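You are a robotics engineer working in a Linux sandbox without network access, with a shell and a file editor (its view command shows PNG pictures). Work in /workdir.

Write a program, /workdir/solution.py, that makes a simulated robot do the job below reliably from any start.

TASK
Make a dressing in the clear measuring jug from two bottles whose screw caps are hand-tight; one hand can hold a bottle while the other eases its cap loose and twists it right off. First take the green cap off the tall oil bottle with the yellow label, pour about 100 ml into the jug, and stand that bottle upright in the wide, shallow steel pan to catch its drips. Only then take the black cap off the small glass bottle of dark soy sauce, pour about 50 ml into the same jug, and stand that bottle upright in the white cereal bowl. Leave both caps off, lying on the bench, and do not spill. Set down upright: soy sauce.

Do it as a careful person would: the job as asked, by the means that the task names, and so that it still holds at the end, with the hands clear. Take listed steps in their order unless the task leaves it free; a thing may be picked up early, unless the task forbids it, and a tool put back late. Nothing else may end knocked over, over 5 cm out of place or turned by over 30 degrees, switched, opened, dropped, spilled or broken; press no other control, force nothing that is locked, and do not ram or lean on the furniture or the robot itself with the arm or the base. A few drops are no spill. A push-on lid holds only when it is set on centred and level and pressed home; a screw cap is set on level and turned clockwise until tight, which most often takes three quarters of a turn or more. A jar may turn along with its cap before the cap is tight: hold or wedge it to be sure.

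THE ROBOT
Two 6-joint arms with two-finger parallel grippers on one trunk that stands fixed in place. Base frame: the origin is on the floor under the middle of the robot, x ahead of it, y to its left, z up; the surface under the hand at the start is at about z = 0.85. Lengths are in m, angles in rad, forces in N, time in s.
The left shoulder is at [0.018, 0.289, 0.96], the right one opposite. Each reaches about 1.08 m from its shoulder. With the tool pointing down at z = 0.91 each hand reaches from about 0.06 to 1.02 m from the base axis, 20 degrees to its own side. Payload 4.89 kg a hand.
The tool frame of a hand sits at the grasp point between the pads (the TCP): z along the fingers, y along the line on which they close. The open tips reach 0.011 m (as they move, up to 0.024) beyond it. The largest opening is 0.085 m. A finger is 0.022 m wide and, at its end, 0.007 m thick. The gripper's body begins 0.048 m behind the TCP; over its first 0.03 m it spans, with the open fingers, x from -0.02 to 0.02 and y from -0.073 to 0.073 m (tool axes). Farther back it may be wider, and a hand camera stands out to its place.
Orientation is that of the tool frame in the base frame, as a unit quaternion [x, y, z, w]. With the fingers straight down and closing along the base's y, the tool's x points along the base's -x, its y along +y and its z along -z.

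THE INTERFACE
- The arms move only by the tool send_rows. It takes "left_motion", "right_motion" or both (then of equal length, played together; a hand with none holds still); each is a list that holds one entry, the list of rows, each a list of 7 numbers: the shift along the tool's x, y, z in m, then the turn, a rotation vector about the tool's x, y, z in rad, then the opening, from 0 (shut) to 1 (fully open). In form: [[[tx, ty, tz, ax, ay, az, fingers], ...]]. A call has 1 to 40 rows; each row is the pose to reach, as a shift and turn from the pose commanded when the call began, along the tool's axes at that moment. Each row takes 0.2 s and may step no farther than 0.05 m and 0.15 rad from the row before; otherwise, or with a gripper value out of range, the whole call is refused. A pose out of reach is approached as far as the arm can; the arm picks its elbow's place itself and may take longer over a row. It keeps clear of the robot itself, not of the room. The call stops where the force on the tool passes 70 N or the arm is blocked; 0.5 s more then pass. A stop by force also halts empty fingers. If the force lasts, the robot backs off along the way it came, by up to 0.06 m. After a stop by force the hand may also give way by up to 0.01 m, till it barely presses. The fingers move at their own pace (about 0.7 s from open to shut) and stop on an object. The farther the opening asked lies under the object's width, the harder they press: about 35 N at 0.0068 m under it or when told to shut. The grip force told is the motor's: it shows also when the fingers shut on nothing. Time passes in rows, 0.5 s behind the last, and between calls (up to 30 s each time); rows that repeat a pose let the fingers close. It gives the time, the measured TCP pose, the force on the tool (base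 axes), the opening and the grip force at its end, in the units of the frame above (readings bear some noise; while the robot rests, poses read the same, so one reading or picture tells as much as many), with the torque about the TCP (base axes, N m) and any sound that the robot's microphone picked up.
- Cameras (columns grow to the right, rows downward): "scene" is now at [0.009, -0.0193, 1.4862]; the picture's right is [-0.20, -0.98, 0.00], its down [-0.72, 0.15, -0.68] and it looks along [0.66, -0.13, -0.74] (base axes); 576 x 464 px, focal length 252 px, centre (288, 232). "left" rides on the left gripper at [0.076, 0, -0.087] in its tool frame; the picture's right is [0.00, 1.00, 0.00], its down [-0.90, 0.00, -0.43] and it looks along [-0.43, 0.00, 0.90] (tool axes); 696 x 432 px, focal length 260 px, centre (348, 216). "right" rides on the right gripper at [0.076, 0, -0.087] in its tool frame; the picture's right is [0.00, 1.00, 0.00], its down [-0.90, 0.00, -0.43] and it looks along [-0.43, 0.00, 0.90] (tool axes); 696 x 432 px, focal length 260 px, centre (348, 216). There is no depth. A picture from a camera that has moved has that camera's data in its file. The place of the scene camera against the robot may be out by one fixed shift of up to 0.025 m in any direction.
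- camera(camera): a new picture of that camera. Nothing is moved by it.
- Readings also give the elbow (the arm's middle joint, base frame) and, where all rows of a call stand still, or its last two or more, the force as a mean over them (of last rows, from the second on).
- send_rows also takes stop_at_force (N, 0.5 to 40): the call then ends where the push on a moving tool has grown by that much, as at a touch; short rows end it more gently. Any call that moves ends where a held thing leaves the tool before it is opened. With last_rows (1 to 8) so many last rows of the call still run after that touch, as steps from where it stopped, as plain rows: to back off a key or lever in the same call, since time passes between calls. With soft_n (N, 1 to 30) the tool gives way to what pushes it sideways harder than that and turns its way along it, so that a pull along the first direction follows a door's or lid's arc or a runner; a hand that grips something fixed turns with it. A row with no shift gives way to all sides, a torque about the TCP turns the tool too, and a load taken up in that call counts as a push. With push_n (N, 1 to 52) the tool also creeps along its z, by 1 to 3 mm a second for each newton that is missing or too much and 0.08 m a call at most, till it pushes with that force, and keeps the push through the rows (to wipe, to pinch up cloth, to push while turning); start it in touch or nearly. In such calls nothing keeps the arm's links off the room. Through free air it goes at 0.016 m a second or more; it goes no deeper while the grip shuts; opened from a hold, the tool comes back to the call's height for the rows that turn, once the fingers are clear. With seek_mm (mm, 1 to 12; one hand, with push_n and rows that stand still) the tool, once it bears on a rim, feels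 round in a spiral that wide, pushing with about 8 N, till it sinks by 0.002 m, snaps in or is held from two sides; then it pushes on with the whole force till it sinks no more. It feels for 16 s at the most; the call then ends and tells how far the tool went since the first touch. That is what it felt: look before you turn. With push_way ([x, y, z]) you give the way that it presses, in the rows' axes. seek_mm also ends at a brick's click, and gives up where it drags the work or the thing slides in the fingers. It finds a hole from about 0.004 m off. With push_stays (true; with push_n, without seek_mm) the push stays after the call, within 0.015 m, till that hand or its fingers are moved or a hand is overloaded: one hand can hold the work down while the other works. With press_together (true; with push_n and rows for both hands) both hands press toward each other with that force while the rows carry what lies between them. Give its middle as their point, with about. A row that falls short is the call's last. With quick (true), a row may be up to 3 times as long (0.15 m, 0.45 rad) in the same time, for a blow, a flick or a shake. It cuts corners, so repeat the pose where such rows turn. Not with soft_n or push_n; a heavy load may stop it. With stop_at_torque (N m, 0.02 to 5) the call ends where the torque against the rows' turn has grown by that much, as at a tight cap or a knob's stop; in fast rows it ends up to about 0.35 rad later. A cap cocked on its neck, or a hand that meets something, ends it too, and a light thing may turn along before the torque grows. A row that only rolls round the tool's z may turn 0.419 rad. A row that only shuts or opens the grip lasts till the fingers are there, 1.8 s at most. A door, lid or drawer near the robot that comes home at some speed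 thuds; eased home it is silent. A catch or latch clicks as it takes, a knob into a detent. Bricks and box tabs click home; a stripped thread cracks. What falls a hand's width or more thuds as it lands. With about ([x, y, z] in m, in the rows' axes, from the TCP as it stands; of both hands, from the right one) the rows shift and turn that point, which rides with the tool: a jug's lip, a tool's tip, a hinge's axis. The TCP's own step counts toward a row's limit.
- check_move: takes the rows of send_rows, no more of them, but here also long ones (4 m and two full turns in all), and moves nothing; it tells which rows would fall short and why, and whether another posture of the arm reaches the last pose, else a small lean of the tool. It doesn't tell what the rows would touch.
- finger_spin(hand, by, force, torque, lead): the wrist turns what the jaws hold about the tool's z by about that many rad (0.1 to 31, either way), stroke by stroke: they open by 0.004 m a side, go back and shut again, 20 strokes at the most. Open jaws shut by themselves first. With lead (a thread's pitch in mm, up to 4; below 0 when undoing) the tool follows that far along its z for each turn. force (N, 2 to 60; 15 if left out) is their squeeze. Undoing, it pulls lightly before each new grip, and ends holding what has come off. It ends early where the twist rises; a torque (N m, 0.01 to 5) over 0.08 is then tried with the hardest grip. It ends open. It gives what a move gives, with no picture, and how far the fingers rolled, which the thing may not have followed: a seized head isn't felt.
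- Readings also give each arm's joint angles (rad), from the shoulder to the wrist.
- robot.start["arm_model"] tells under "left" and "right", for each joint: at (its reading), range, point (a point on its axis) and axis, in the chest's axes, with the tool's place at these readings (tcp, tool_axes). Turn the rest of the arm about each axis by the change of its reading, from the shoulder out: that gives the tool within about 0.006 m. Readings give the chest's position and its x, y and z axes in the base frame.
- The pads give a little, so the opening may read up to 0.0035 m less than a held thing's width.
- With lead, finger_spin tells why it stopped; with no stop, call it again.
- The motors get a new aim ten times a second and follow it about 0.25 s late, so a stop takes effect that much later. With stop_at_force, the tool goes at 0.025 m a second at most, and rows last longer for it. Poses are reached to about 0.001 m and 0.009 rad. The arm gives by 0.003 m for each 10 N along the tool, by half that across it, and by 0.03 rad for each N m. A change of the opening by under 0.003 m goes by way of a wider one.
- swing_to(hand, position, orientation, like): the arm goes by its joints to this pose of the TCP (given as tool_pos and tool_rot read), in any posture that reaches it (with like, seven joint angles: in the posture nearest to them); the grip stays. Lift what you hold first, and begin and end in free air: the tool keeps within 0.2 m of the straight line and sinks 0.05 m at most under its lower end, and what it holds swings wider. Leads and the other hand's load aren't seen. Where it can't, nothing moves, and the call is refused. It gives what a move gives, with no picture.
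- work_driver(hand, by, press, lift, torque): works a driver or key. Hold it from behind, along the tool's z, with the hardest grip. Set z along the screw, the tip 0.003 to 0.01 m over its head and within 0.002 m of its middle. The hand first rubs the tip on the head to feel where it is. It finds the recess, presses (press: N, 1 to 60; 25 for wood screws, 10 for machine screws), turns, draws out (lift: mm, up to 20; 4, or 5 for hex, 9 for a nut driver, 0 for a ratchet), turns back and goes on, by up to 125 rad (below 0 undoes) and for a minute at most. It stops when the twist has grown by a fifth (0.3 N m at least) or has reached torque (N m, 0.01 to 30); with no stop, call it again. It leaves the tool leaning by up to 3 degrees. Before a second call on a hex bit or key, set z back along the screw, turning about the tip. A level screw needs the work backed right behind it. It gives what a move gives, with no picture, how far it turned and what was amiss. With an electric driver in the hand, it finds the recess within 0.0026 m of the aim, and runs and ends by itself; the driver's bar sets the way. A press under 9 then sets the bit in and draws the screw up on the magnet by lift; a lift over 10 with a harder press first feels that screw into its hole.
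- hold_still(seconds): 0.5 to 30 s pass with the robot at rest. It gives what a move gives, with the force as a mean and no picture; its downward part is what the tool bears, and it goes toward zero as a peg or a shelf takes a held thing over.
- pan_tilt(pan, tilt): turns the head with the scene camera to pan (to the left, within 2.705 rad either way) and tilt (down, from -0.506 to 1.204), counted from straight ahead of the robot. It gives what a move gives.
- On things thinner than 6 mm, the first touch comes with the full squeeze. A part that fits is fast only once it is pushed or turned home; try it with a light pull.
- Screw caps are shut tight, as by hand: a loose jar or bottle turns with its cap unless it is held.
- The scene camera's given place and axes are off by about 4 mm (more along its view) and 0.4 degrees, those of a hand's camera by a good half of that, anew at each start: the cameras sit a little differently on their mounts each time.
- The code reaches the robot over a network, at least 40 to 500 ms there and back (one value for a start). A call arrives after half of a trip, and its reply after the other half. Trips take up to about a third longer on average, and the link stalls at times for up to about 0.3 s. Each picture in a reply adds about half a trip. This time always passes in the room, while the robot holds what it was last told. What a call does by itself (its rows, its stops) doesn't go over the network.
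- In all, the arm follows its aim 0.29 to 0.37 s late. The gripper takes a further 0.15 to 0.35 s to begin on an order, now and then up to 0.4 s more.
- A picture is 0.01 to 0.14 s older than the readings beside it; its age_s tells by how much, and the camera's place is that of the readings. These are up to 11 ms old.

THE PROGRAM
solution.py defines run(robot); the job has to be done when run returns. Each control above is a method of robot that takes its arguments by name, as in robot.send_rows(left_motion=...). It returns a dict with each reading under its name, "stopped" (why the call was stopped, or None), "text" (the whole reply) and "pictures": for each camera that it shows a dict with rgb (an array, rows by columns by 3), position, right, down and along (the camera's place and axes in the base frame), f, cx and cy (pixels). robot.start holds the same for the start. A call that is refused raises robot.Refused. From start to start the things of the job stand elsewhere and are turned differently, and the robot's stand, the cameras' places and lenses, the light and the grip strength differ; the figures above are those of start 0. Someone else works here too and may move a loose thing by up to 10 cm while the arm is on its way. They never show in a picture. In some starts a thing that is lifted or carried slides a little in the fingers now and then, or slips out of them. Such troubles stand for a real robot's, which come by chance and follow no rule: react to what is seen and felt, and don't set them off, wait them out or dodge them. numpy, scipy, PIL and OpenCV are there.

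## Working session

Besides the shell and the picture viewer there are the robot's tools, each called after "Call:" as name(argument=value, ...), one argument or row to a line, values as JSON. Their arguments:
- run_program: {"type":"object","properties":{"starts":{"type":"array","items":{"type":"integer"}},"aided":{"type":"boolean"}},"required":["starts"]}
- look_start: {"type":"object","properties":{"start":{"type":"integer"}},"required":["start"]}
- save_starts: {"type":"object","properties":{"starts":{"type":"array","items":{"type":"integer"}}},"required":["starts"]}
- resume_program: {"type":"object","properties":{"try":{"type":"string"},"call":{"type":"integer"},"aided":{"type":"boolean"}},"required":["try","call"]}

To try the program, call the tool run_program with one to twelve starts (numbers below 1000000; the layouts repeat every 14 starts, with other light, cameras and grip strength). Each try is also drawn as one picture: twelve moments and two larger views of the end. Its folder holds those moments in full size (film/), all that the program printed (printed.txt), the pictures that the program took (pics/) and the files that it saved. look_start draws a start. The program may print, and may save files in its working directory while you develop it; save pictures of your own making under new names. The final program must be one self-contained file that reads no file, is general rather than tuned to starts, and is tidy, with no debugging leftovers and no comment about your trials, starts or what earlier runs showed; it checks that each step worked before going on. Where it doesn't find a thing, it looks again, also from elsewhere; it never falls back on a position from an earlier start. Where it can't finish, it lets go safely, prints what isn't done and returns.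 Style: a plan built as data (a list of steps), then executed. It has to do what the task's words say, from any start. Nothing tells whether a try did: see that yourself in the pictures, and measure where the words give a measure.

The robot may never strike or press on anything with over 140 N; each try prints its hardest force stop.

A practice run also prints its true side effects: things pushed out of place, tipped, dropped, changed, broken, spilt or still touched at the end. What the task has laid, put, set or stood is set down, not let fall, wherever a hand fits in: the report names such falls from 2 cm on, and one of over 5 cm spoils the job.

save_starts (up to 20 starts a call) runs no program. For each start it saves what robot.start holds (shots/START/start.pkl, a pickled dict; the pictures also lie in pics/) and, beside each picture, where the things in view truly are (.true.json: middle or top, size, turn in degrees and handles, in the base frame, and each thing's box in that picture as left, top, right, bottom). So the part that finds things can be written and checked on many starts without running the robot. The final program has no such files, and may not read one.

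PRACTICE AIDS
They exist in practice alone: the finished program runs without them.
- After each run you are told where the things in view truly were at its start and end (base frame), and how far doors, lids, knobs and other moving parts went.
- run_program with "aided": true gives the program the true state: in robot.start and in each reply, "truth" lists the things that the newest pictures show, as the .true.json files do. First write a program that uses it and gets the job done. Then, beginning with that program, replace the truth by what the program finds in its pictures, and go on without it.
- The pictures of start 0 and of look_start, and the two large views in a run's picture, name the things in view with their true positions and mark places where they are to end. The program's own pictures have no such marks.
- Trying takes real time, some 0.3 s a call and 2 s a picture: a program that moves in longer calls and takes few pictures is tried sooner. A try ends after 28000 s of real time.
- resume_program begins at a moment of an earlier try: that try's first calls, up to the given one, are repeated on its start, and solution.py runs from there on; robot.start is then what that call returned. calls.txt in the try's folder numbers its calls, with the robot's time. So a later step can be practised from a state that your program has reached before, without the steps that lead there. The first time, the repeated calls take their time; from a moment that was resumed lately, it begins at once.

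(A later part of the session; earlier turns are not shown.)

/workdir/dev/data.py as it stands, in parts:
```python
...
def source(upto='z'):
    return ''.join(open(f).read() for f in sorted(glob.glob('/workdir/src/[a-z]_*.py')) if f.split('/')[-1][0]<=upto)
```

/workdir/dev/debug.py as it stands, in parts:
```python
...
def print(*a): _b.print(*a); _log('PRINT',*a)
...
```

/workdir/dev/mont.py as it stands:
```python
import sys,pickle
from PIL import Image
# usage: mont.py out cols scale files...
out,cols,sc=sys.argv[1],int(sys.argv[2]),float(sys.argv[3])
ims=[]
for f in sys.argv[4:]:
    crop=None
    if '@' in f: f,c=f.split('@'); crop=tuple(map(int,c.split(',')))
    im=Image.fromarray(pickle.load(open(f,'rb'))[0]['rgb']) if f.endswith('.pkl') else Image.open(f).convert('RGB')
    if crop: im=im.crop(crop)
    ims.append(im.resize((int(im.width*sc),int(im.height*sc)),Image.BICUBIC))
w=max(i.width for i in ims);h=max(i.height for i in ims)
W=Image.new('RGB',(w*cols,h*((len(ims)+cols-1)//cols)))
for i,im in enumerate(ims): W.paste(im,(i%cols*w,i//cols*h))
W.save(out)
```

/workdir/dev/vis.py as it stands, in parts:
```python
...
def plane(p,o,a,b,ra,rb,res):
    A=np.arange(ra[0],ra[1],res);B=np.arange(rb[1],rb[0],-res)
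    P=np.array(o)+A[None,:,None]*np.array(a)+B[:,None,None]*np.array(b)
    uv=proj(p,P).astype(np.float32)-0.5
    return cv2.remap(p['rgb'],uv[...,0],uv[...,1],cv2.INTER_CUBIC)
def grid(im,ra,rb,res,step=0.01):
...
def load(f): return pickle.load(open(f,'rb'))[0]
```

```bash
cd /workdir && for s in 22 23 25; do echo == $s; awk '/STEP stand the oil/{f=1} /STEP take the black/{f=0} f' runs/012_start$s/log.txt | grep -v "route right" | cut -c1-150 | head -42; done
```

```text
== 22
 388.8 #163 STEP stand the oil bottle in the pan
 388.8 #163    dish 45 room 0.049
 392.3 #166    locate pan 1 [ 0.974 -0.473] 0.37 err [  39. -788.] 2.3s
 398.5 #169    locate pan 2 [0.917 0.298] 0.42 err [-18. -17.] 3.1s
 398.5 #169    dish 36 room 0.051
 405.6 #172    locate pan 1 [0.723 0.342] 0.38 err [-212.   27.] 2.2s
 405.6 #172    dish 45 room 0.013
 405.6 #173    locate pan 1 [0.722 0.342] 0.38 err [-213.   27.] 2.2s
 405.6 #173    route left [0.723 0.342 1.057] 2 top 1.08 room 0.031 0.1s
 416.6 #176    locate pan 1 [ 0.972 -0.473] 0.35 err [  37. -788.] 2.5s
 423.1 #179    locate pan 2 [ 0.972 -0.472] 0.30 err [  37. -787.] 2.8s
 429.8 #182    locate pan 2 [0.927 0.309] 0.55 err [-8. -6.] 2.7s
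 429.8 #182    dish 42 room 0.049
 435.6 #185    locate pan 1 [ 0.973 -0.473] 0.35 err [  38. -788.] 2.3s
 441.9 #188    locate pan 2 [ 0.973 -0.473] 0.30 err [  38. -788.] 2.8s
 448.7 #191    locate pan 2 [0.927 0.309] 0.53 err [-8. -6.] 2.6s
 448.7 #191    route left [0.927 0.309 1.057] 2 top 1.06 room 0.031 0.1s
 458.8 #196    locate pan 1 [ 0.972 -0.472] 0.37 err [  37. -787.] 2.1s
 464.8 #199    locate pan 2 [ 0.972 -0.472] 0.32 err [  37. -787.] 2.0s
 470.8 #202    locate pan 2 [0.929 0.308] 0.54 err [-6. -7.] 2.6s
 480.2 #205    stop send_rows left [0.9284, 0.3085, 0.9728] [0.4, 0.5, -3.8] 0.0758 stopped in row 17 (left hand): TOUCH 
 481.8 #207    fingers left 0.085 0.0854 0.1 [0.2, 0.0, 0.3]
 484.2 #209    route left [0.58 0.44 1.3 ] 1 top 1.30 room 0.032 0.0s
 491.2 #214    locate open oil 1 [ 0.468 -0.221] 0.21 err [-462.5 -531. ] 1.2s
 491.2 #214    flats 0 err -42
== 23
 367.6 #166 STEP stand the oil bottle in the pan
 367.6 #166    dish 6 room 0.056
 373.2 #169    locate pan 1 [0.851 0.082] 0.15 err [ 58. -68.] 0.7s
 378.4 #172    locate pan 2 [ 0.972 -0.575] 0.39 err [ 179. -725.] 2.6s
 378.4 #172    dish -48 room -1.000
 378.4 #172   > put_aside
 378.4 #172    route left [ 0.64  -0.05   1.003] 2 top 1.13 room 0.041 0.1s
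 387.8 #174    inhand left oil [13. -0. -1.] tilt 0 model 0 gap 0.0759 z 1.003
 392.3 #175    stop send_rows left [0.6395, -0.0497, 0.973] [0.5, 0.5, -4.9] 0.0758 stopped in row 18 (left hand): TOUCH 
 393.7 #177    fingers left 0.085 0.085 0.0 [0.6, -0.2, -0.5]
 396.1 #179    route left [0.58 0.44 1.3 ] 2 top 1.30 room 0.031 0.1s
 405.3 #184    locate open oil 1 [ 0.639 -0.049] 0.40 err [-0.9  1.2] 0.3s
 405.3 #184    flats 77 err -4
 410.9 #187    locate pan 1 [ 0.967 -0.558] 0.36 err [ 174. -708.] 0.6s
 415.2 #190    locate pan 2 [ 0.966 -0.558] 0.31 err [ 173. -708.] 0.9s
 418.9 #193    locate pan 2 [ 0.969 -0.563] 0.28 err [ 176. -713.] 0.8s
 423.2 #196    locate pan 2 [ 0.969 -0.564] 0.31 err [ 176. -714.] 0.7s
 428.9 #199    locate pan 2 [ 0.959 -0.572] 0.38 err [ 166. -722.] 2.7s
 435.5 #202    locate pan 2 [0.789 0.151] 0.49 err [-4.  1.] 2.6s
 443.3 #205    locate open oil 1 [ 0.643 -0.054] 0.28 err [ 3. -4.] 0.3s
 452.7 #209    locate open oil 1 [ 0.639 -0.049] 0.32 err [-1.  1.] 0.3s
 452.7 #209    flats 77 err -4
 452.7 #209   > shift
 462.6 #214    fingers right 0 0.031 35.9 [1.5, -1.1, 1.9]
 462.6 #215    inhand right oil [ 77.   0. 115.] tilt 0 model 0 gap 0.031 z 1.125
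 469.9 #219    inhand right oil [ 82.  -0. 123.] tilt 0 model 0 gap 0.0302 z 1.229
 476.2 #222    stop send_rows right [0.7827, 0.1473, 1.1368] [0.0, 0.0, -6.2] 0.0302 stopped in row 13 (right hand): TOUCH 
 476.2 #223    inhand right oil [ 82.   1. 121.] tilt 0 model 0 gap 0.0302 z 1.137
 478.0 #224    fingers right 0.07 0.0697 0.1 [-0.6, 0.4, 0.6]
 481.8 #229    locate open oil 1 [0.787 0.151] 0.34 err [-0.8  0.4] 0.4s
 481.8 #229    flats 82 err 4
== 25
 407.2 #157 STEP stand the oil bottle in the pan
 407.2 #157    dish 15 room 0.052
 412.8 #160    locate pan 1 [0.846 0.13 ] 0.40 err [28.  9.] 0.8s
 412.8 #160    dish 15 room 0.053
 419.0 #163    locate pan 1 [ 0.918 -0.576] 0.47 err [ 100. -697.] 2.5s
 419.0 #163    dish -48 room -1.000
 419.0 #163   > put_aside
 419.0 #163    route left [ 0.515 -0.1    1.003] 1 top 1.00 room 0.021 0.0s
 433.2 #168    stop send_rows left [0.5141, -0.0997, 0.9681] [0.6, 0.5, -4.0] 0.0756 stopped in row 18 (left hand): TOUCH 
 435.4 #170    fingers left 0.085 0.0852 0.1 [0.1, 0.1, -0.1]
 438.0 #172    route left [0.58 0.44 1.3 ] 2 top 1.30 room 0.035 0.1s
 448.5 #177    locate open oil 1 [ 0.517 -0.099] 0.40 err [1.7 0.8] 0.3s
 448.5 #177    flats 64 err -1
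 455.1 #180    locate pan 1 [ 1.007 -0.711] 0.26 err [ 189. -832.] 0.7s
 461.6 #183    locate pan 2 [ 0.981 -0.695] 0.17 err [ 163. -816.] 0.8s
 466.3 #186    locate pan 2 [ 0.916 -0.553] 0.29 err [  98. -674.] 0.8s
 470.8 #189    locate pan 2 [ 0.923 -0.564] 0.29 err [ 105. -685.] 0.6s
 476.7 #192    locate pan 2 [ 0.919 -0.572] 0.35 err [ 101. -693.] 2.8s
 484.4 #195    locate pan 2 [0.814 0.119] 0.50 err [-4. -2.] 2.4s
 493.2 #198    locate open oil 1 [ 0.521 -0.101] 0.35 err [ 5.5 -1. ] 0.2s
 502.7 #202    locate open oil 1 [ 0.511 -0.093] 0.37 err [-4.5  7. ] 0.3s
 502.7 #202    flats 62 err -3
 502.7 #202   > shift
 515.5 #207    fingers right 0 0.031 37.8 [-1.2, 1.2, 0.9]
 515.5 #208    inhand right oil [ 77.   0. 114.] tilt 0 model 0 gap 0.031 z 1.124
 518.0 #210    inhand right oil [ 89.   3. 125.] tilt 1 model 0 gap 0.0311 z 1.140
 531.4 #215    stop send_rows right [0.8082, 0.1141, 1.1441] [-0.4, 0.0, -5.3] 0.0311 stopped in row 11 (right hand): TOUCH 
 533.9 #217    fingers right 0.07 0.0705 0.1 [0.7, -0.3, 0.0]
 538.8 #222    locate open oil 1 [0.813 0.121] 0.41 err [3.2 1.5] 0.3s
 538.8 #222    flats 68 err 3
```

```bash
cd /workdir && cat dev/data.py dev/vis.py; R=runs/012_start; python3 dev/mont.py m.png 3 0.8 ${R}22/v166.pkl ${R}22/v172.pkl ${R}22/v176.pkl ${R}23/v169.pkl ${R}25/v160.pkl ${R}25/v163.pkl ${R}16/v180.pkl ${R}18/v165.pkl ${R}22/v214.pkl
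```

```text
import pickle,glob,numpy as np,json,os
def truth_of(things):
    T={}
    for t in things or []:
        n=t['name']; c=np.array(t.get('centre',t.get('top',[0,0,0])))
        if n=='sunflower oil bottle': T['oil']=c[:2]; T['oil_yaw']=t['yaw']
        if n=='soy sauce bottle': T['soy']=c[:2]
        if n=='measuring jug':
            a=np.radians(t['yaw']); T['jug']=c[:2]-0.0125*np.array([np.cos(a),np.sin(a)]); T['jug_yaw']=t['yaw']
        if n=='shallow pan': T['pan']=c[:2]
        if n=='bowl': T['bowl']=c[:2]
        if n=='used noodle cup': T['cup']=c[:2]
    return T
def surveys(pattern='*'):
    """name, start, [(picture, hidden)], truth"""
    for d in sorted(glob.glob('/workdir/runs/'+pattern)):
        name=d.split('/')[-1]; s=int(name.split('start')[1])
        if os.path.exists(d+'/survey2.pkl'):
            S=pickle.load(open(d+'/survey2.pkl','rb')); T={}
            for x in S: T.update(truth_of(x[2]))
            yield name,s,[(x[1],x[3]) for x in S],T
        elif len(glob.glob(d+'/v0*.pkl'))>=6 and os.path.exists(d+'/log.txt') and 'STEP find' in open(d+'/log.txt').read(200):
            S=[pickle.load(open(f,'rb')) for f in sorted(glob.glob(d+'/v[0-9]*.pkl'))[:6]]; t=S[-1][2]
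            if not t: 
                T=layout(s%14)
            else: T={k:t[k][0][:2] for k in('oil','soy','jug','pan','bowl')}; T['oil_yaw']=t['oil'][1]; T['jug_yaw']=t['jug'][1]
            yield name,s,[x[:2] for x in S],T
def layout(k):
    return pickle.load(open('/workdir/dev/layouts.pkl','rb'))[k]
def source(upto='z'):
    return ''.join(open(f).read() for f in sorted(glob.glob('/workdir/src/[a-z]_*.py')) if f.split('/')[-1][0]<=upto)
import numpy as np, cv2, pickle
def proj(p,P):
    d=np.asarray(P)-p['position']; z=d@p['along']
    return np.stack([p['cx']+p['f']*(d@p['right'])/z,p['cy']+p['f']*(d@p['down'])/z],-1)
def plane(p,o,a,b,ra,rb,res):
    A=np.arange(ra[0],ra[1],res);B=np.arange(rb[1],rb[0],-res)
    P=np.array(o)+A[None,:,None]*np.array(a)+B[:,None,None]*np.array(b)
    uv=proj(p,P).astype(np.float32)-0.5
    return cv2.remap(p['rgb'],uv[...,0],uv[...,1],cv2.INTER_CUBIC)
def grid(im,ra,rb,res,step=0.01):
    im=im.copy()
    for a in np.arange(np.ceil(ra[0]/step),ra[1]/step):
        x=int(round((a*step-ra[0])/res))
        for b in np.arange(np.ceil(rb[0]/step),rb[1]/step):
            y=int(round((rb[1]-b*step)/res)); c=(255,0,0) if (a%5==0 or b%5==0) else (0,90,255)
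            cv2.circle(im,(x,y),1,c,-1)
    for b in np.arange(np.ceil(rb[0]/0.05),rb[1]/0.05):
        cv2.putText(im,f'{b*0.05:.2f}',(0,int((rb[1]-b*0.05)/res)),0,0.4,(255,255,0))
    return im
def sideview(p,c,ra,rb,res):
    d=np.array([c[0],c[1],0])-p['position']*[1,1,0]; d/=np.linalg.norm(d)
    return grid(plane(p,[c[0],c[1],0.85],[d[1],-d[0],0],[0,0,1],ra,rb,res),ra,rb,res)
def load(f): return pickle.load(open(f,'rb'))[0]
```

View /workdir/m.png

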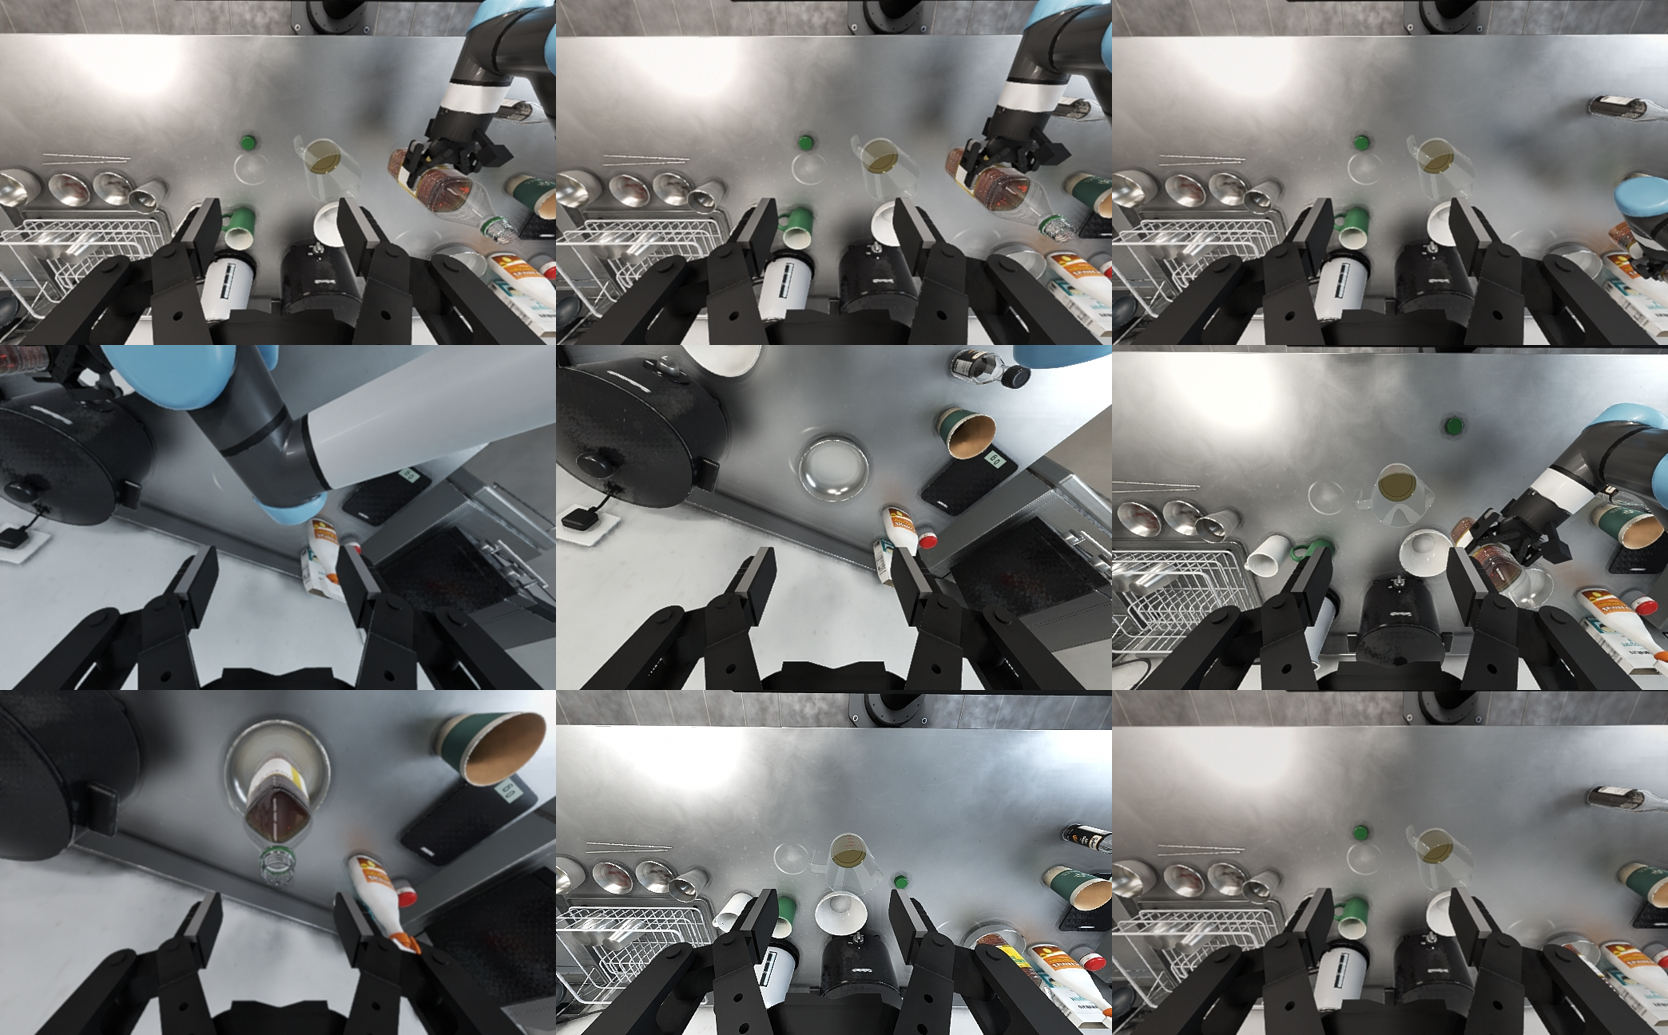

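```bash
cd /workdir && cat > dev/held.py <<'E'
import pickle,glob,numpy as np
def held(pattern='012_*'):
    """run, n, picture, name, seat, offset of truth centre in tool frame, tilt, pose"""
    for d in sorted(glob.glob('/workdir/runs/'+pattern)):
        for f in sorted(glob.glob(d+'/h[0-9]*.pkl')):
            p,name,seat,T,P,gap=pickle.load(open(f,'rb')); n=int(f[-7:-4]); t=T.get(name)
            off=None if t is None or t[3]!=n else (t[0]-P[:3,3])@P[:3,:3]
            yield d.split('/')[-1],n,p,name,seat,off,None if off is None else t[2],P
E
python3 - <<'E'
import sys; sys.path.insert(0,'/workdir/dev')
from held import *
import itertools
for k,g in itertools.groupby(held(),lambda x:(x[0],x[3])):
    g=list(g); out=[];last=None
    for r in g:
        s='-' if r[5] is None else '%d'%round(r[5][0]*1000)
        m=int(round(np.degrees(np.arccos(min(1,(r[7]@r[4])[2,2])))))
        out.append(f'{r[1]}:{s}@{m}')
    print(k[0][-2:],k[1],' '.join(out[:5]+['..']+out[-6:]), 'n',len(g),'with truth',sum(r[5] is not None for r in g))
E
```

```text
14 oil 61:18@0 89:18@0 91:18@0 93:17@0 95:18@0 .. 61:18@0 89:18@0 91:18@0 93:17@0 95:18@0 n 5 with truth 5
15 oil 63:18@0 83:17@0 88:17@0 93:17@68 100:17@69 .. 145:18@80 148:18@68 151:9@0 156:10@0 161:10@1 163:10@0 n 25 with truth 25
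15 soy 197:5@0 218:5@0 223:-2@0 228:-2@77 235:-2@81 .. 313:-1@95 316:-2@77 319:-2@0 328:-8@0 333:-7@0 335:-7@0 n 36 with truth 36
16 oil 61:19@0 83:19@0 88:19@0 93:19@67 100:18@70 .. 154:19@80 157:19@68 160:13@0 165:13@0 170:12@0 172:13@0 n 28 with truth 28
17 oil 61:19@0 81:19@0 86:19@0 89:19@68 94:19@70 .. 142:19@80 145:18@68 148:18@0 153:19@0 156:19@0 158:19@0 n 26 with truth 26
17 soy 210:6@0 232:5@0 237:5@0 240:6@77 247:6@81 .. 328:6@94 331:6@77 334:5@0 336:6@0 338:6@1 340:6@0 n 37 with truth 37
18 oil 43:18@0 63:17@0 68:18@0 73:18@68 76:18@68 .. 139:18@80 142:17@68 145:18@0 150:17@0 155:17@0 157:18@0 n 31 with truth 31
18 soy 210:7@0 233:7@0 238:6@0 241:7@77 244:7@77 .. 322:6@94 325:6@77 328:6@0 333:7@0 338:6@0 340:7@0 n 36 with truth 36
19 oil 62:19@0 87:19@0 92:19@0 97:19@68 100:19@68 .. 151:19@80 154:20@68 157:19@0 162:19@0 167:19@0 169:20@0 n 27 with truth 27
19 soy 220:5@0 243:5@1 248:5@0 251:5@77 256:5@80 .. 340:4@94 343:5@77 346:5@0 351:5@0 354:5@0 356:5@0 n 38 with truth 38
20 oil 61:19@0 81:-14@0 86:-14@1 91:-14@68 100:-15@71 .. 145:-15@80 148:-15@68 151:-15@0 156:-15@0 159:-15@0 161:-14@0 n 25 with truth 25
20 soy 212:7@0 233:7@0 238:6@0 241:7@77 244:7@77 .. 328:6@94 331:7@77 334:7@0 342:6@0 345:7@0 347:7@0 n 38 with truth 38
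21 oil 79:18@0 101:18@0 106:17@0 109:18@68 112:17@68 .. 160:17@80 163:17@68 166:17@0 171:17@0 176:17@0 178:18@0 n 26 with truth 26
22 oil 61:18@0 86:18@0 91:17@0 94:18@68 97:18@68 .. 160:18@68 163:18@0 175:18@0 193:19@0 204:17@0 206:18@0 n 31 with truth 31
22 soy 256:7@0 277:7@0 282:7@0 285:7@77 292:7@81 .. 385:6@95 388:7@77 391:7@0 396:7@0 401:7@0 403:7@0 n 41 with truth 41
23 oil 80:19@0 100:18@0 105:19@0 108:19@68 115:19@71 .. 157:19@80 160:18@80 163:19@68 166:18@0 174:13@0 176:14@0 n 24 with truth 24
23 soy 273:8@0 294:7@0 299:7@0 304:7@77 307:7@77 .. 367:7@94 370:7@77 373:7@0 378:7@1 383:7@0 385:7@0 n 30 with truth 30
24 oil 82:19@0 105:18@0 110:19@0 115:19@68 124:19@70 .. 172:18@79 175:18@68 178:18@0 183:13@0 188:13@0 190:14@0 n 26 with truth 26
24 soy 240:6@0 261:6@0 266:5@0 271:6@77 280:5@81 .. 355:6@94 358:6@77 361:6@0 363:6@0 365:6@0 367:6@0 n 35 with truth 35
25 oil 63:19@0 85:18@0 90:19@0 93:19@68 100:18@71 .. 151:18@80 154:18@68 157:18@0 165:19@0 167:19@0 169:19@0 n 27 with truth 27
25 soy 247:7@0 268:6@0 273:6@0 278:7@77 283:6@77 .. 358:6@93 361:6@93 364:7@77 367:6@0 369:6@0 371:7@0 n 35 with truth 35
```

```bash
cd /workdir && R=runs/012_start; python3 dev/mont.py m.png 4 0.6 ${R}20/h061.pkl ${R}20/h081.pkl ${R}20/h091.pkl ${R}20/h156.pkl ${R}15/h063.pkl ${R}15/h093.pkl ${R}15/h145.pkl ${R}15/h151.pkl ${R}15/h197.pkl ${R}15/h223.pkl ${R}15/h313.pkl ${R}15/h328.pkl ${R}18/h210.pkl ${R}18/h238.pkl ${R}18/h322.pkl ${R}18/h333.pkl ${R}22/h256.pkl ${R}22/h285.pkl ${R}24/h240.pkl ${R}24/h355.pkl
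```

```text
(no output)
```

View /workdir/m.png

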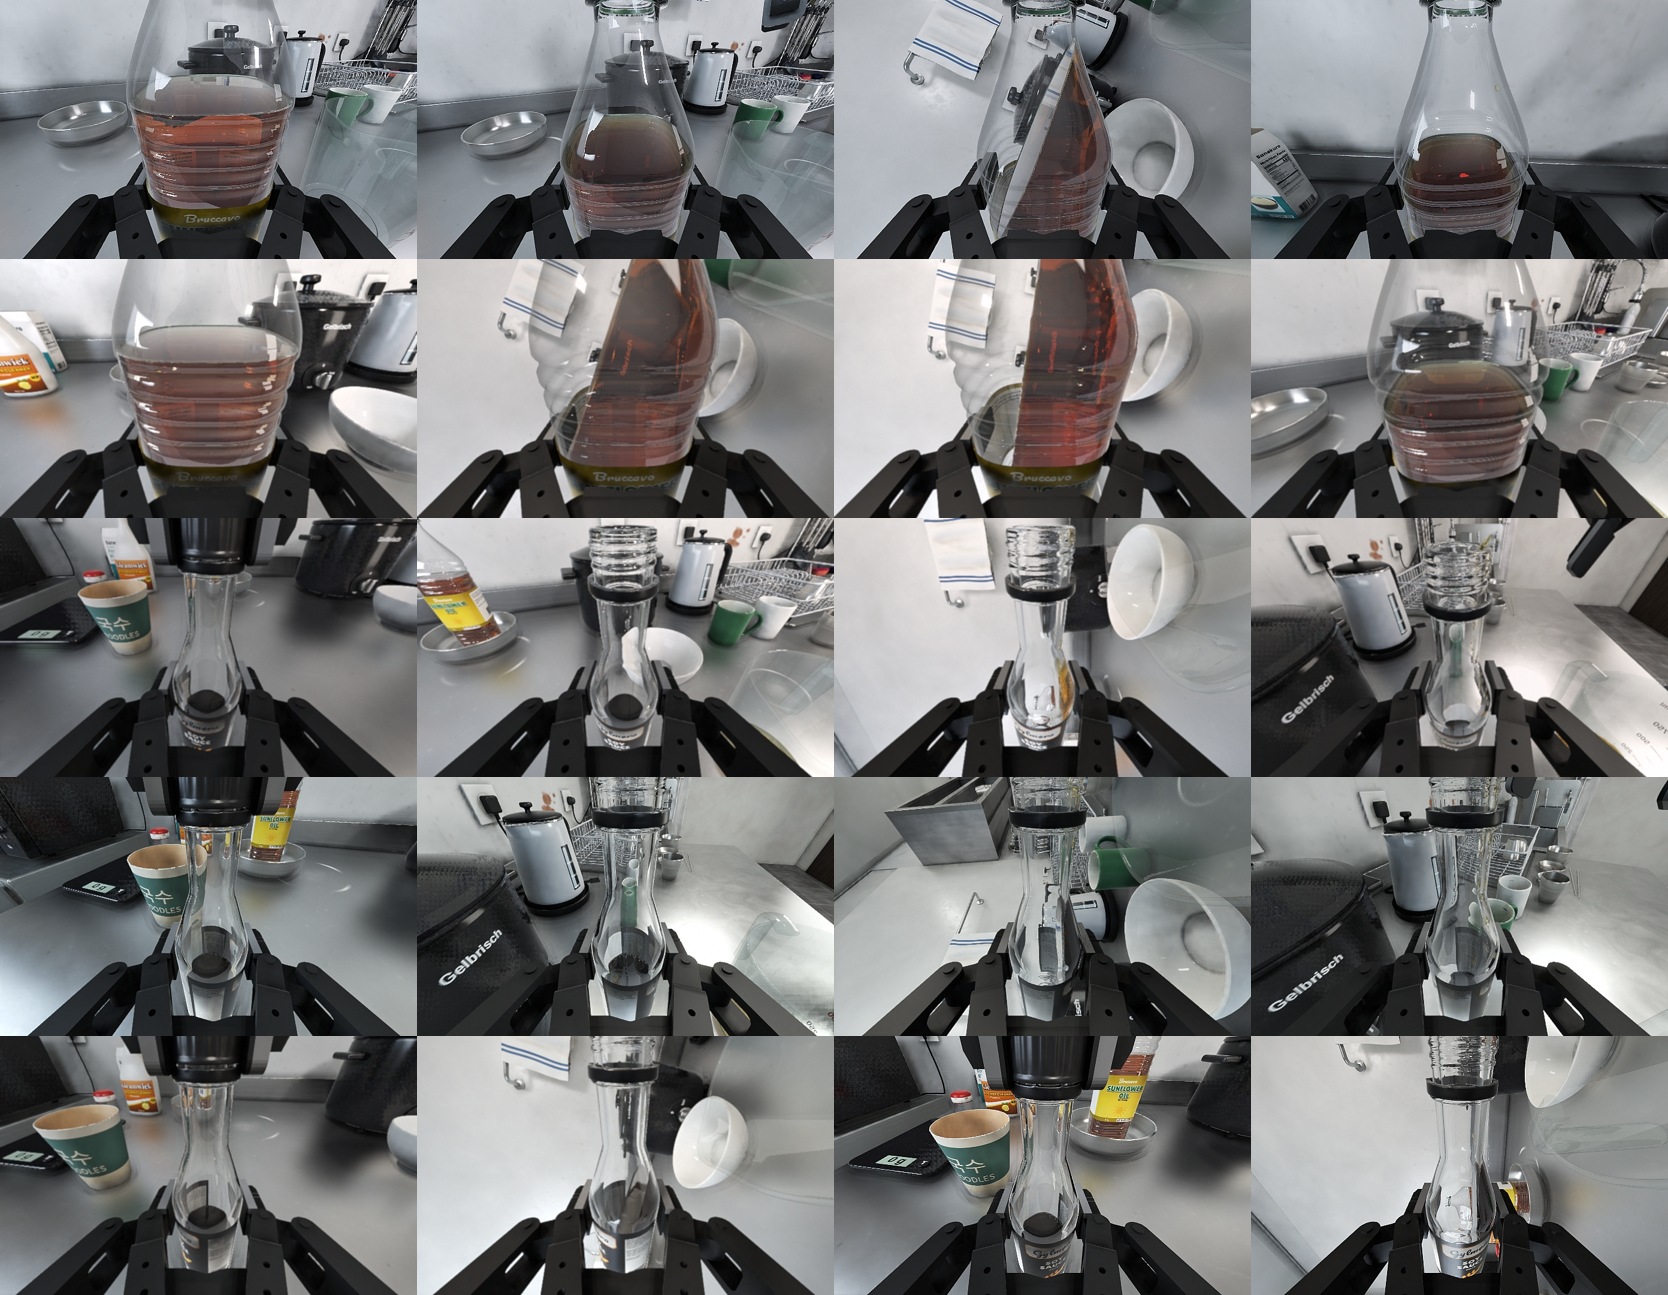

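```bash
cd /workdir && cat > /tmp/avg.py <<'E'
import sys; sys.path.insert(0,'/workdir/dev')
from held import *; import vis, cv2
from PIL import Image
out=[]
H=list(held())
for name,mid,sel in (('oil',.136,[('15',0),('20',33),('15',9),('22',0)]),('soy',.091,[('18',0),('15',7),('15',13),('22',0)])):
    nom=18 if name=='oil' else 6
    for s,sl in sel:
        acc=[]
        for r in H:
            if r[3]!=name or r[0][-2:]!=s or abs(nom-r[5][0]*1000-sl)>2.5: continue
            B=r[7]@r[4]; c=r[7][:3,3]+r[7][:3,:3]@r[5]; foot=c-B[:3,2]*mid
            ra,rb=(-.06,.06),((.09,.29) if name=='oil' else (.02,.22))
            im=vis.plane(r[2],foot,-B[:3,1],B[:3,2],ra,rb,.0003).astype(np.float32)
            g=cv2.GaussianBlur(im,(0,0),1.2); m=np.sqrt((cv2.Sobel(g,-1,1,0)**2+cv2.Sobel(g,-1,0,1)**2).mean(2))/8
            acc.append(m/(m+1.5))
        a=(np.mean(acc,0)**1.5*300).clip(0,255).astype(np.uint8); out.append(vis.grid(np.dstack([a]*3),ra,rb,.0003))
Image.fromarray(np.vstack([np.hstack(out[:4]),np.hstack(out[4:])])).save('/workdir/m.png')
E
python3 /tmp/avg.py
```

```text
(no output)
```

View /workdir/m.png

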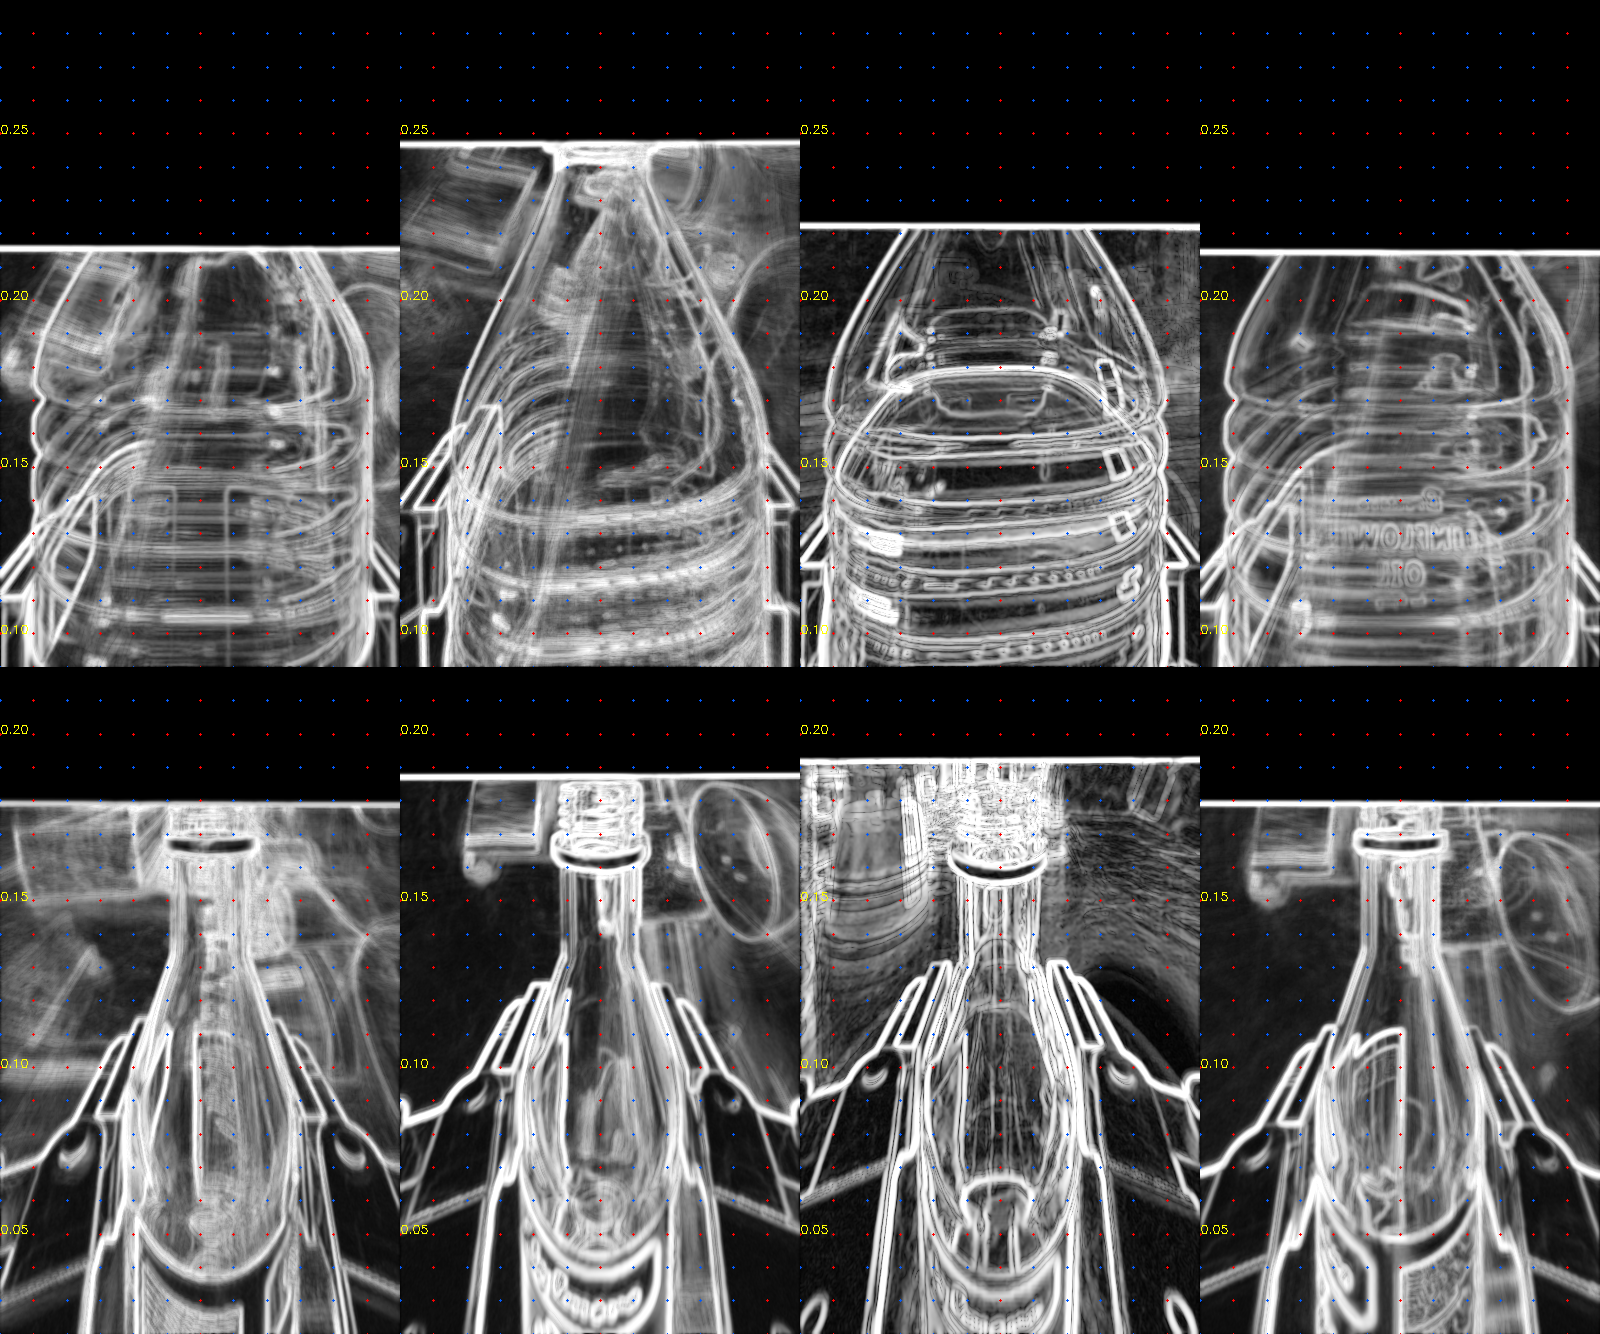

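```bash
cd /workdir && ls runs | tr '\n' ' ' | cut -c1-900; ls runs/011_start4 2>/dev/null | head -50 | tr '\n' ' '; cat > /tmp/sl.py <<'E'
import sys; sys.path.insert(0,'/workdir/dev')
from held import *; import data,time
exec(data.source('c'))
def field(p):
    rgb=cv2.GaussianBlur(np.asarray(p['rgb'],np.float32),(0,0),1.0)
    gx,gy=(cv2.Sobel(rgb,-1,*o)/8 for o in((1,0),(0,1)))
    xx,yy,xy=(gx*gx).mean(2),(gy*gy).mean(2),(gx*gy).mean(2)
    tot=xx+yy+G**2
    return [cv2.GaussianBlur(a,(0,0),1.0) for a in((xx-yy)/tot,2*xy/tot)]
G=2.0
def proj(p,P):
    d=P-p['position']; z=d@p['along']
    return np.stack([p['cx']-.5+p['f']*(d@p['right'])/z,p['cy']-.5+p['f']*(d@p['down'])/z],-1)
def dense(c,n=40):
    c=np.array(c,float); t=np.linspace(0,len(c)-1,n); return np.stack([np.interp(t,np.arange(len(c)),c[:,i]) for i in range(3)],1)
def score(p,F,B,curves,offs,rowmax=280):
    tot=0;cnt=0
    for c,w in curves:
        for s in(1,-1):
            pts=dense(c)*[1,s,1]*1e-3
            uv=proj(p,(pts+offs[:,None])@B[:3,:3].T+B[:3,3]); t=np.gradient(uv,axis=1); a=2*np.arctan2(t[...,0],-t[...,1])
            ok=(uv[...,1]>2)&(uv[...,1]<rowmax)
            co,si=(cv2.remap(f,uv[...,0].astype('f'),uv[...,1].astype('f'),cv2.INTER_LINEAR) for f in F)
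            tot=tot+w*((co*np.cos(a)+si*np.sin(a))*ok).sum(1); cnt=cnt+w*ok.sum(1)
    return tot/(cnt+5)
E
cat > /tmp/sl2.py <<'E'
exec(open('/tmp/sl.py').read())
from PIL import Image
H=list(held()); ims=[]
OILC=[(-26,35,150),(-26,35,178),(-22,32.5,190),(-13,26.5,205),(-6,19,222),(-2,13.5,238)]
for s,n in(('20',156),('15',156),('15',83),('22',193),('17',153),('24',188)):
    r=[r for r in H if r[0][-2:]==s and r[1]==n][0]; B=r[7]@r[4]; B[:3,3]-=B[:3,2]*(.018-r[5][0]); im=r[2]['rgb'].copy()
    for sg in(1,-1):
        for u,v in proj(r[2],(dense(OILC,21)*[1,sg,1]*1e-3)@B[:3,:3].T+B[:3,3]): cv2.circle(im,(int(u),int(v)),1,(0,255,0),-1)
    ims.append(cv2.resize(im[:330,160:540],None,fx=1.5,fy=1.5))
Image.fromarray(np.vstack([np.hstack(ims[:3]),np.hstack(ims[3:])])).save('/workdir/m.png')
E
python3 /tmp/sl2.py
```

```text
002_start0 003_start0 004_start0 005_start0 006_start0 007_start0 008_start0 008_start1 008_start2 008_start3 008_start4 008_start5 008_start6 009_start0 010_start1 010_start2 010_start3 010_start4 010_start5 010_start6 010_start7 011_start10 011_start11 011_start12 011_start13 011_start8 011_start9 012_start14 012_start15 012_start16 012_start17 012_start18 012_start19 012_start20 012_start21 012_start22 012_start23 012_start24 012_start25 
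```

View /workdir/m.png

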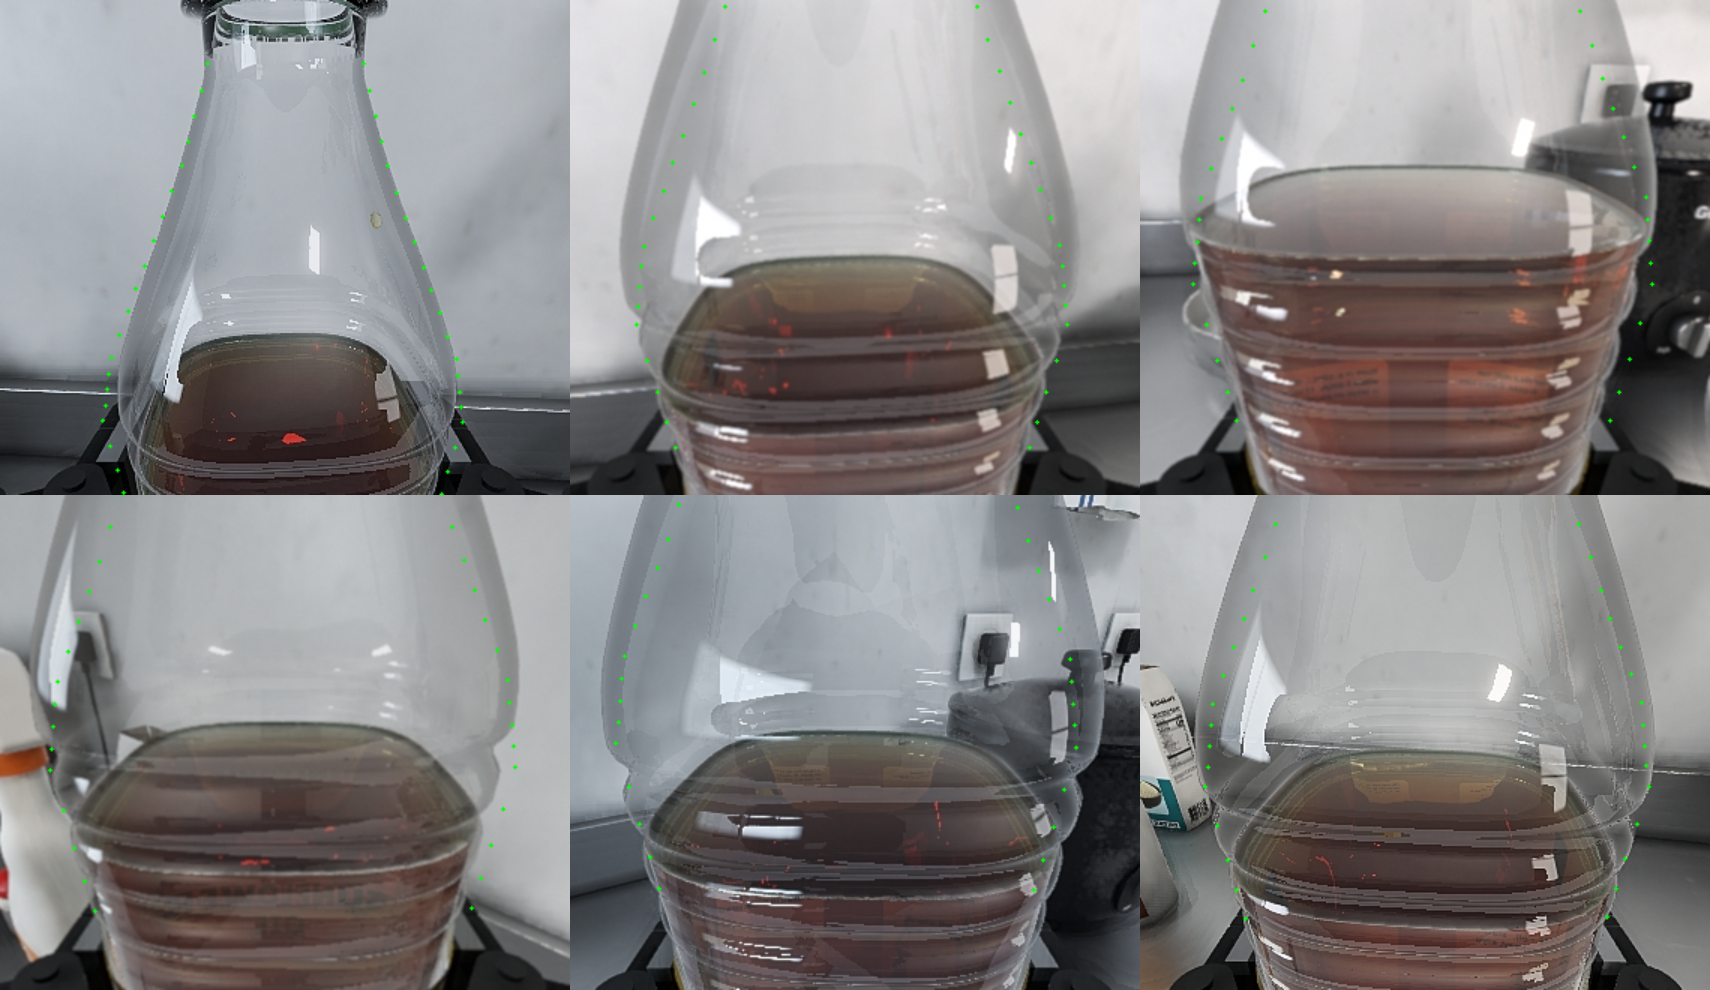

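```bash
cd /workdir && cat > /tmp/sl3.py <<'E'
exec(open('/tmp/sl.py').read())
import collections
H=[r for r in held() if r[3]=='oil']
groups=collections.defaultdict(list)
for r in H: groups[(r[0],round((.018-r[5][0])/.004))].append(r)
S=[]
for k,g in groups.items():
    up=[r for r in g if (r[7]@r[4])[2,2]>.9]; ti=[r for r in g if (r[7]@r[4])[2,2]<.9]
    for r in up[:3]+ti[:1]+(g[5::4] if k[1]>4 else []):
        B=r[7]@r[4]; B[:3,3]=r[7][:3,3]+r[7][:3,:3]@r[5]-B[:3,2]*.136
        S.append((r[2],[cv2.GaussianBlur(f,(0,0),1.2) for f in field(r[2])],B,1+(k[1]>1)))
print(len(S))
offs=np.array([(dx,dy,dz) for dx in(0,) for dy in np.arange(-3,3.1,.75) for dz in(-1.5,0,1.5)])*1e-3
C=np.array([(-24,35,174),(-24,35.5,182),(-22,34.5,191),(-17,31,202),(-10,25,214),(-5,19,226),(-2,13.5,238)],float)
def tot(C): return sum(w*score(p,F,B,[(C,1)],offs).max() for p,F,B,w in S)/sum(s[3] for s in S)
best=tot(C); print(best)
for st in(1.5,1,.5):
  for it in range(2):
    for i in range(len(C)):
        for d in((0,1,0),(0,-1,0),(3,1.5,0),(-3,-1.5,0),(2,0,0),(-2,0,0)):
            D=C.copy(); D[i]+=st*np.array(d); t=tot(D)
            if t>best: best,C=t,D
  print(best,C.round(1).tolist(),flush=True)
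E
time python3 /tmp/sl3.py
```

```text
64
0.37242044231397253
0.408234938831881 [[-24.0, 35.0, 174.0], [-28.5, 33.2, 182.0], [-22.0, 34.5, 191.0], [-21.5, 28.8, 202.0], [-14.5, 24.2, 214.0], [-8.0, 19.0, 226.0], [4.0, 15.0, 238.0]]
0.41564998144940385 [[-30.0, 32.0, 174.0], [-25.5, 34.8, 182.0], [-25.0, 33.0, 191.0], [-21.5, 28.8, 202.0], [-19.5, 22.8, 214.0], [-8.0, 19.0, 226.0], [8.0, 15.0, 238.0]]
0.41853088052366016 [[-33.0, 30.0, 174.0], [-25.5, 34.8, 182.0], [-25.0, 33.0, 191.0], [-21.5, 28.8, 202.0], [-19.5, 22.8, 214.0], [-7.0, 19.0, 226.0], [10.0, 15.5, 238.0]]
real	0m15.151s
user	0m13.726s
sys	0m1.623s
```

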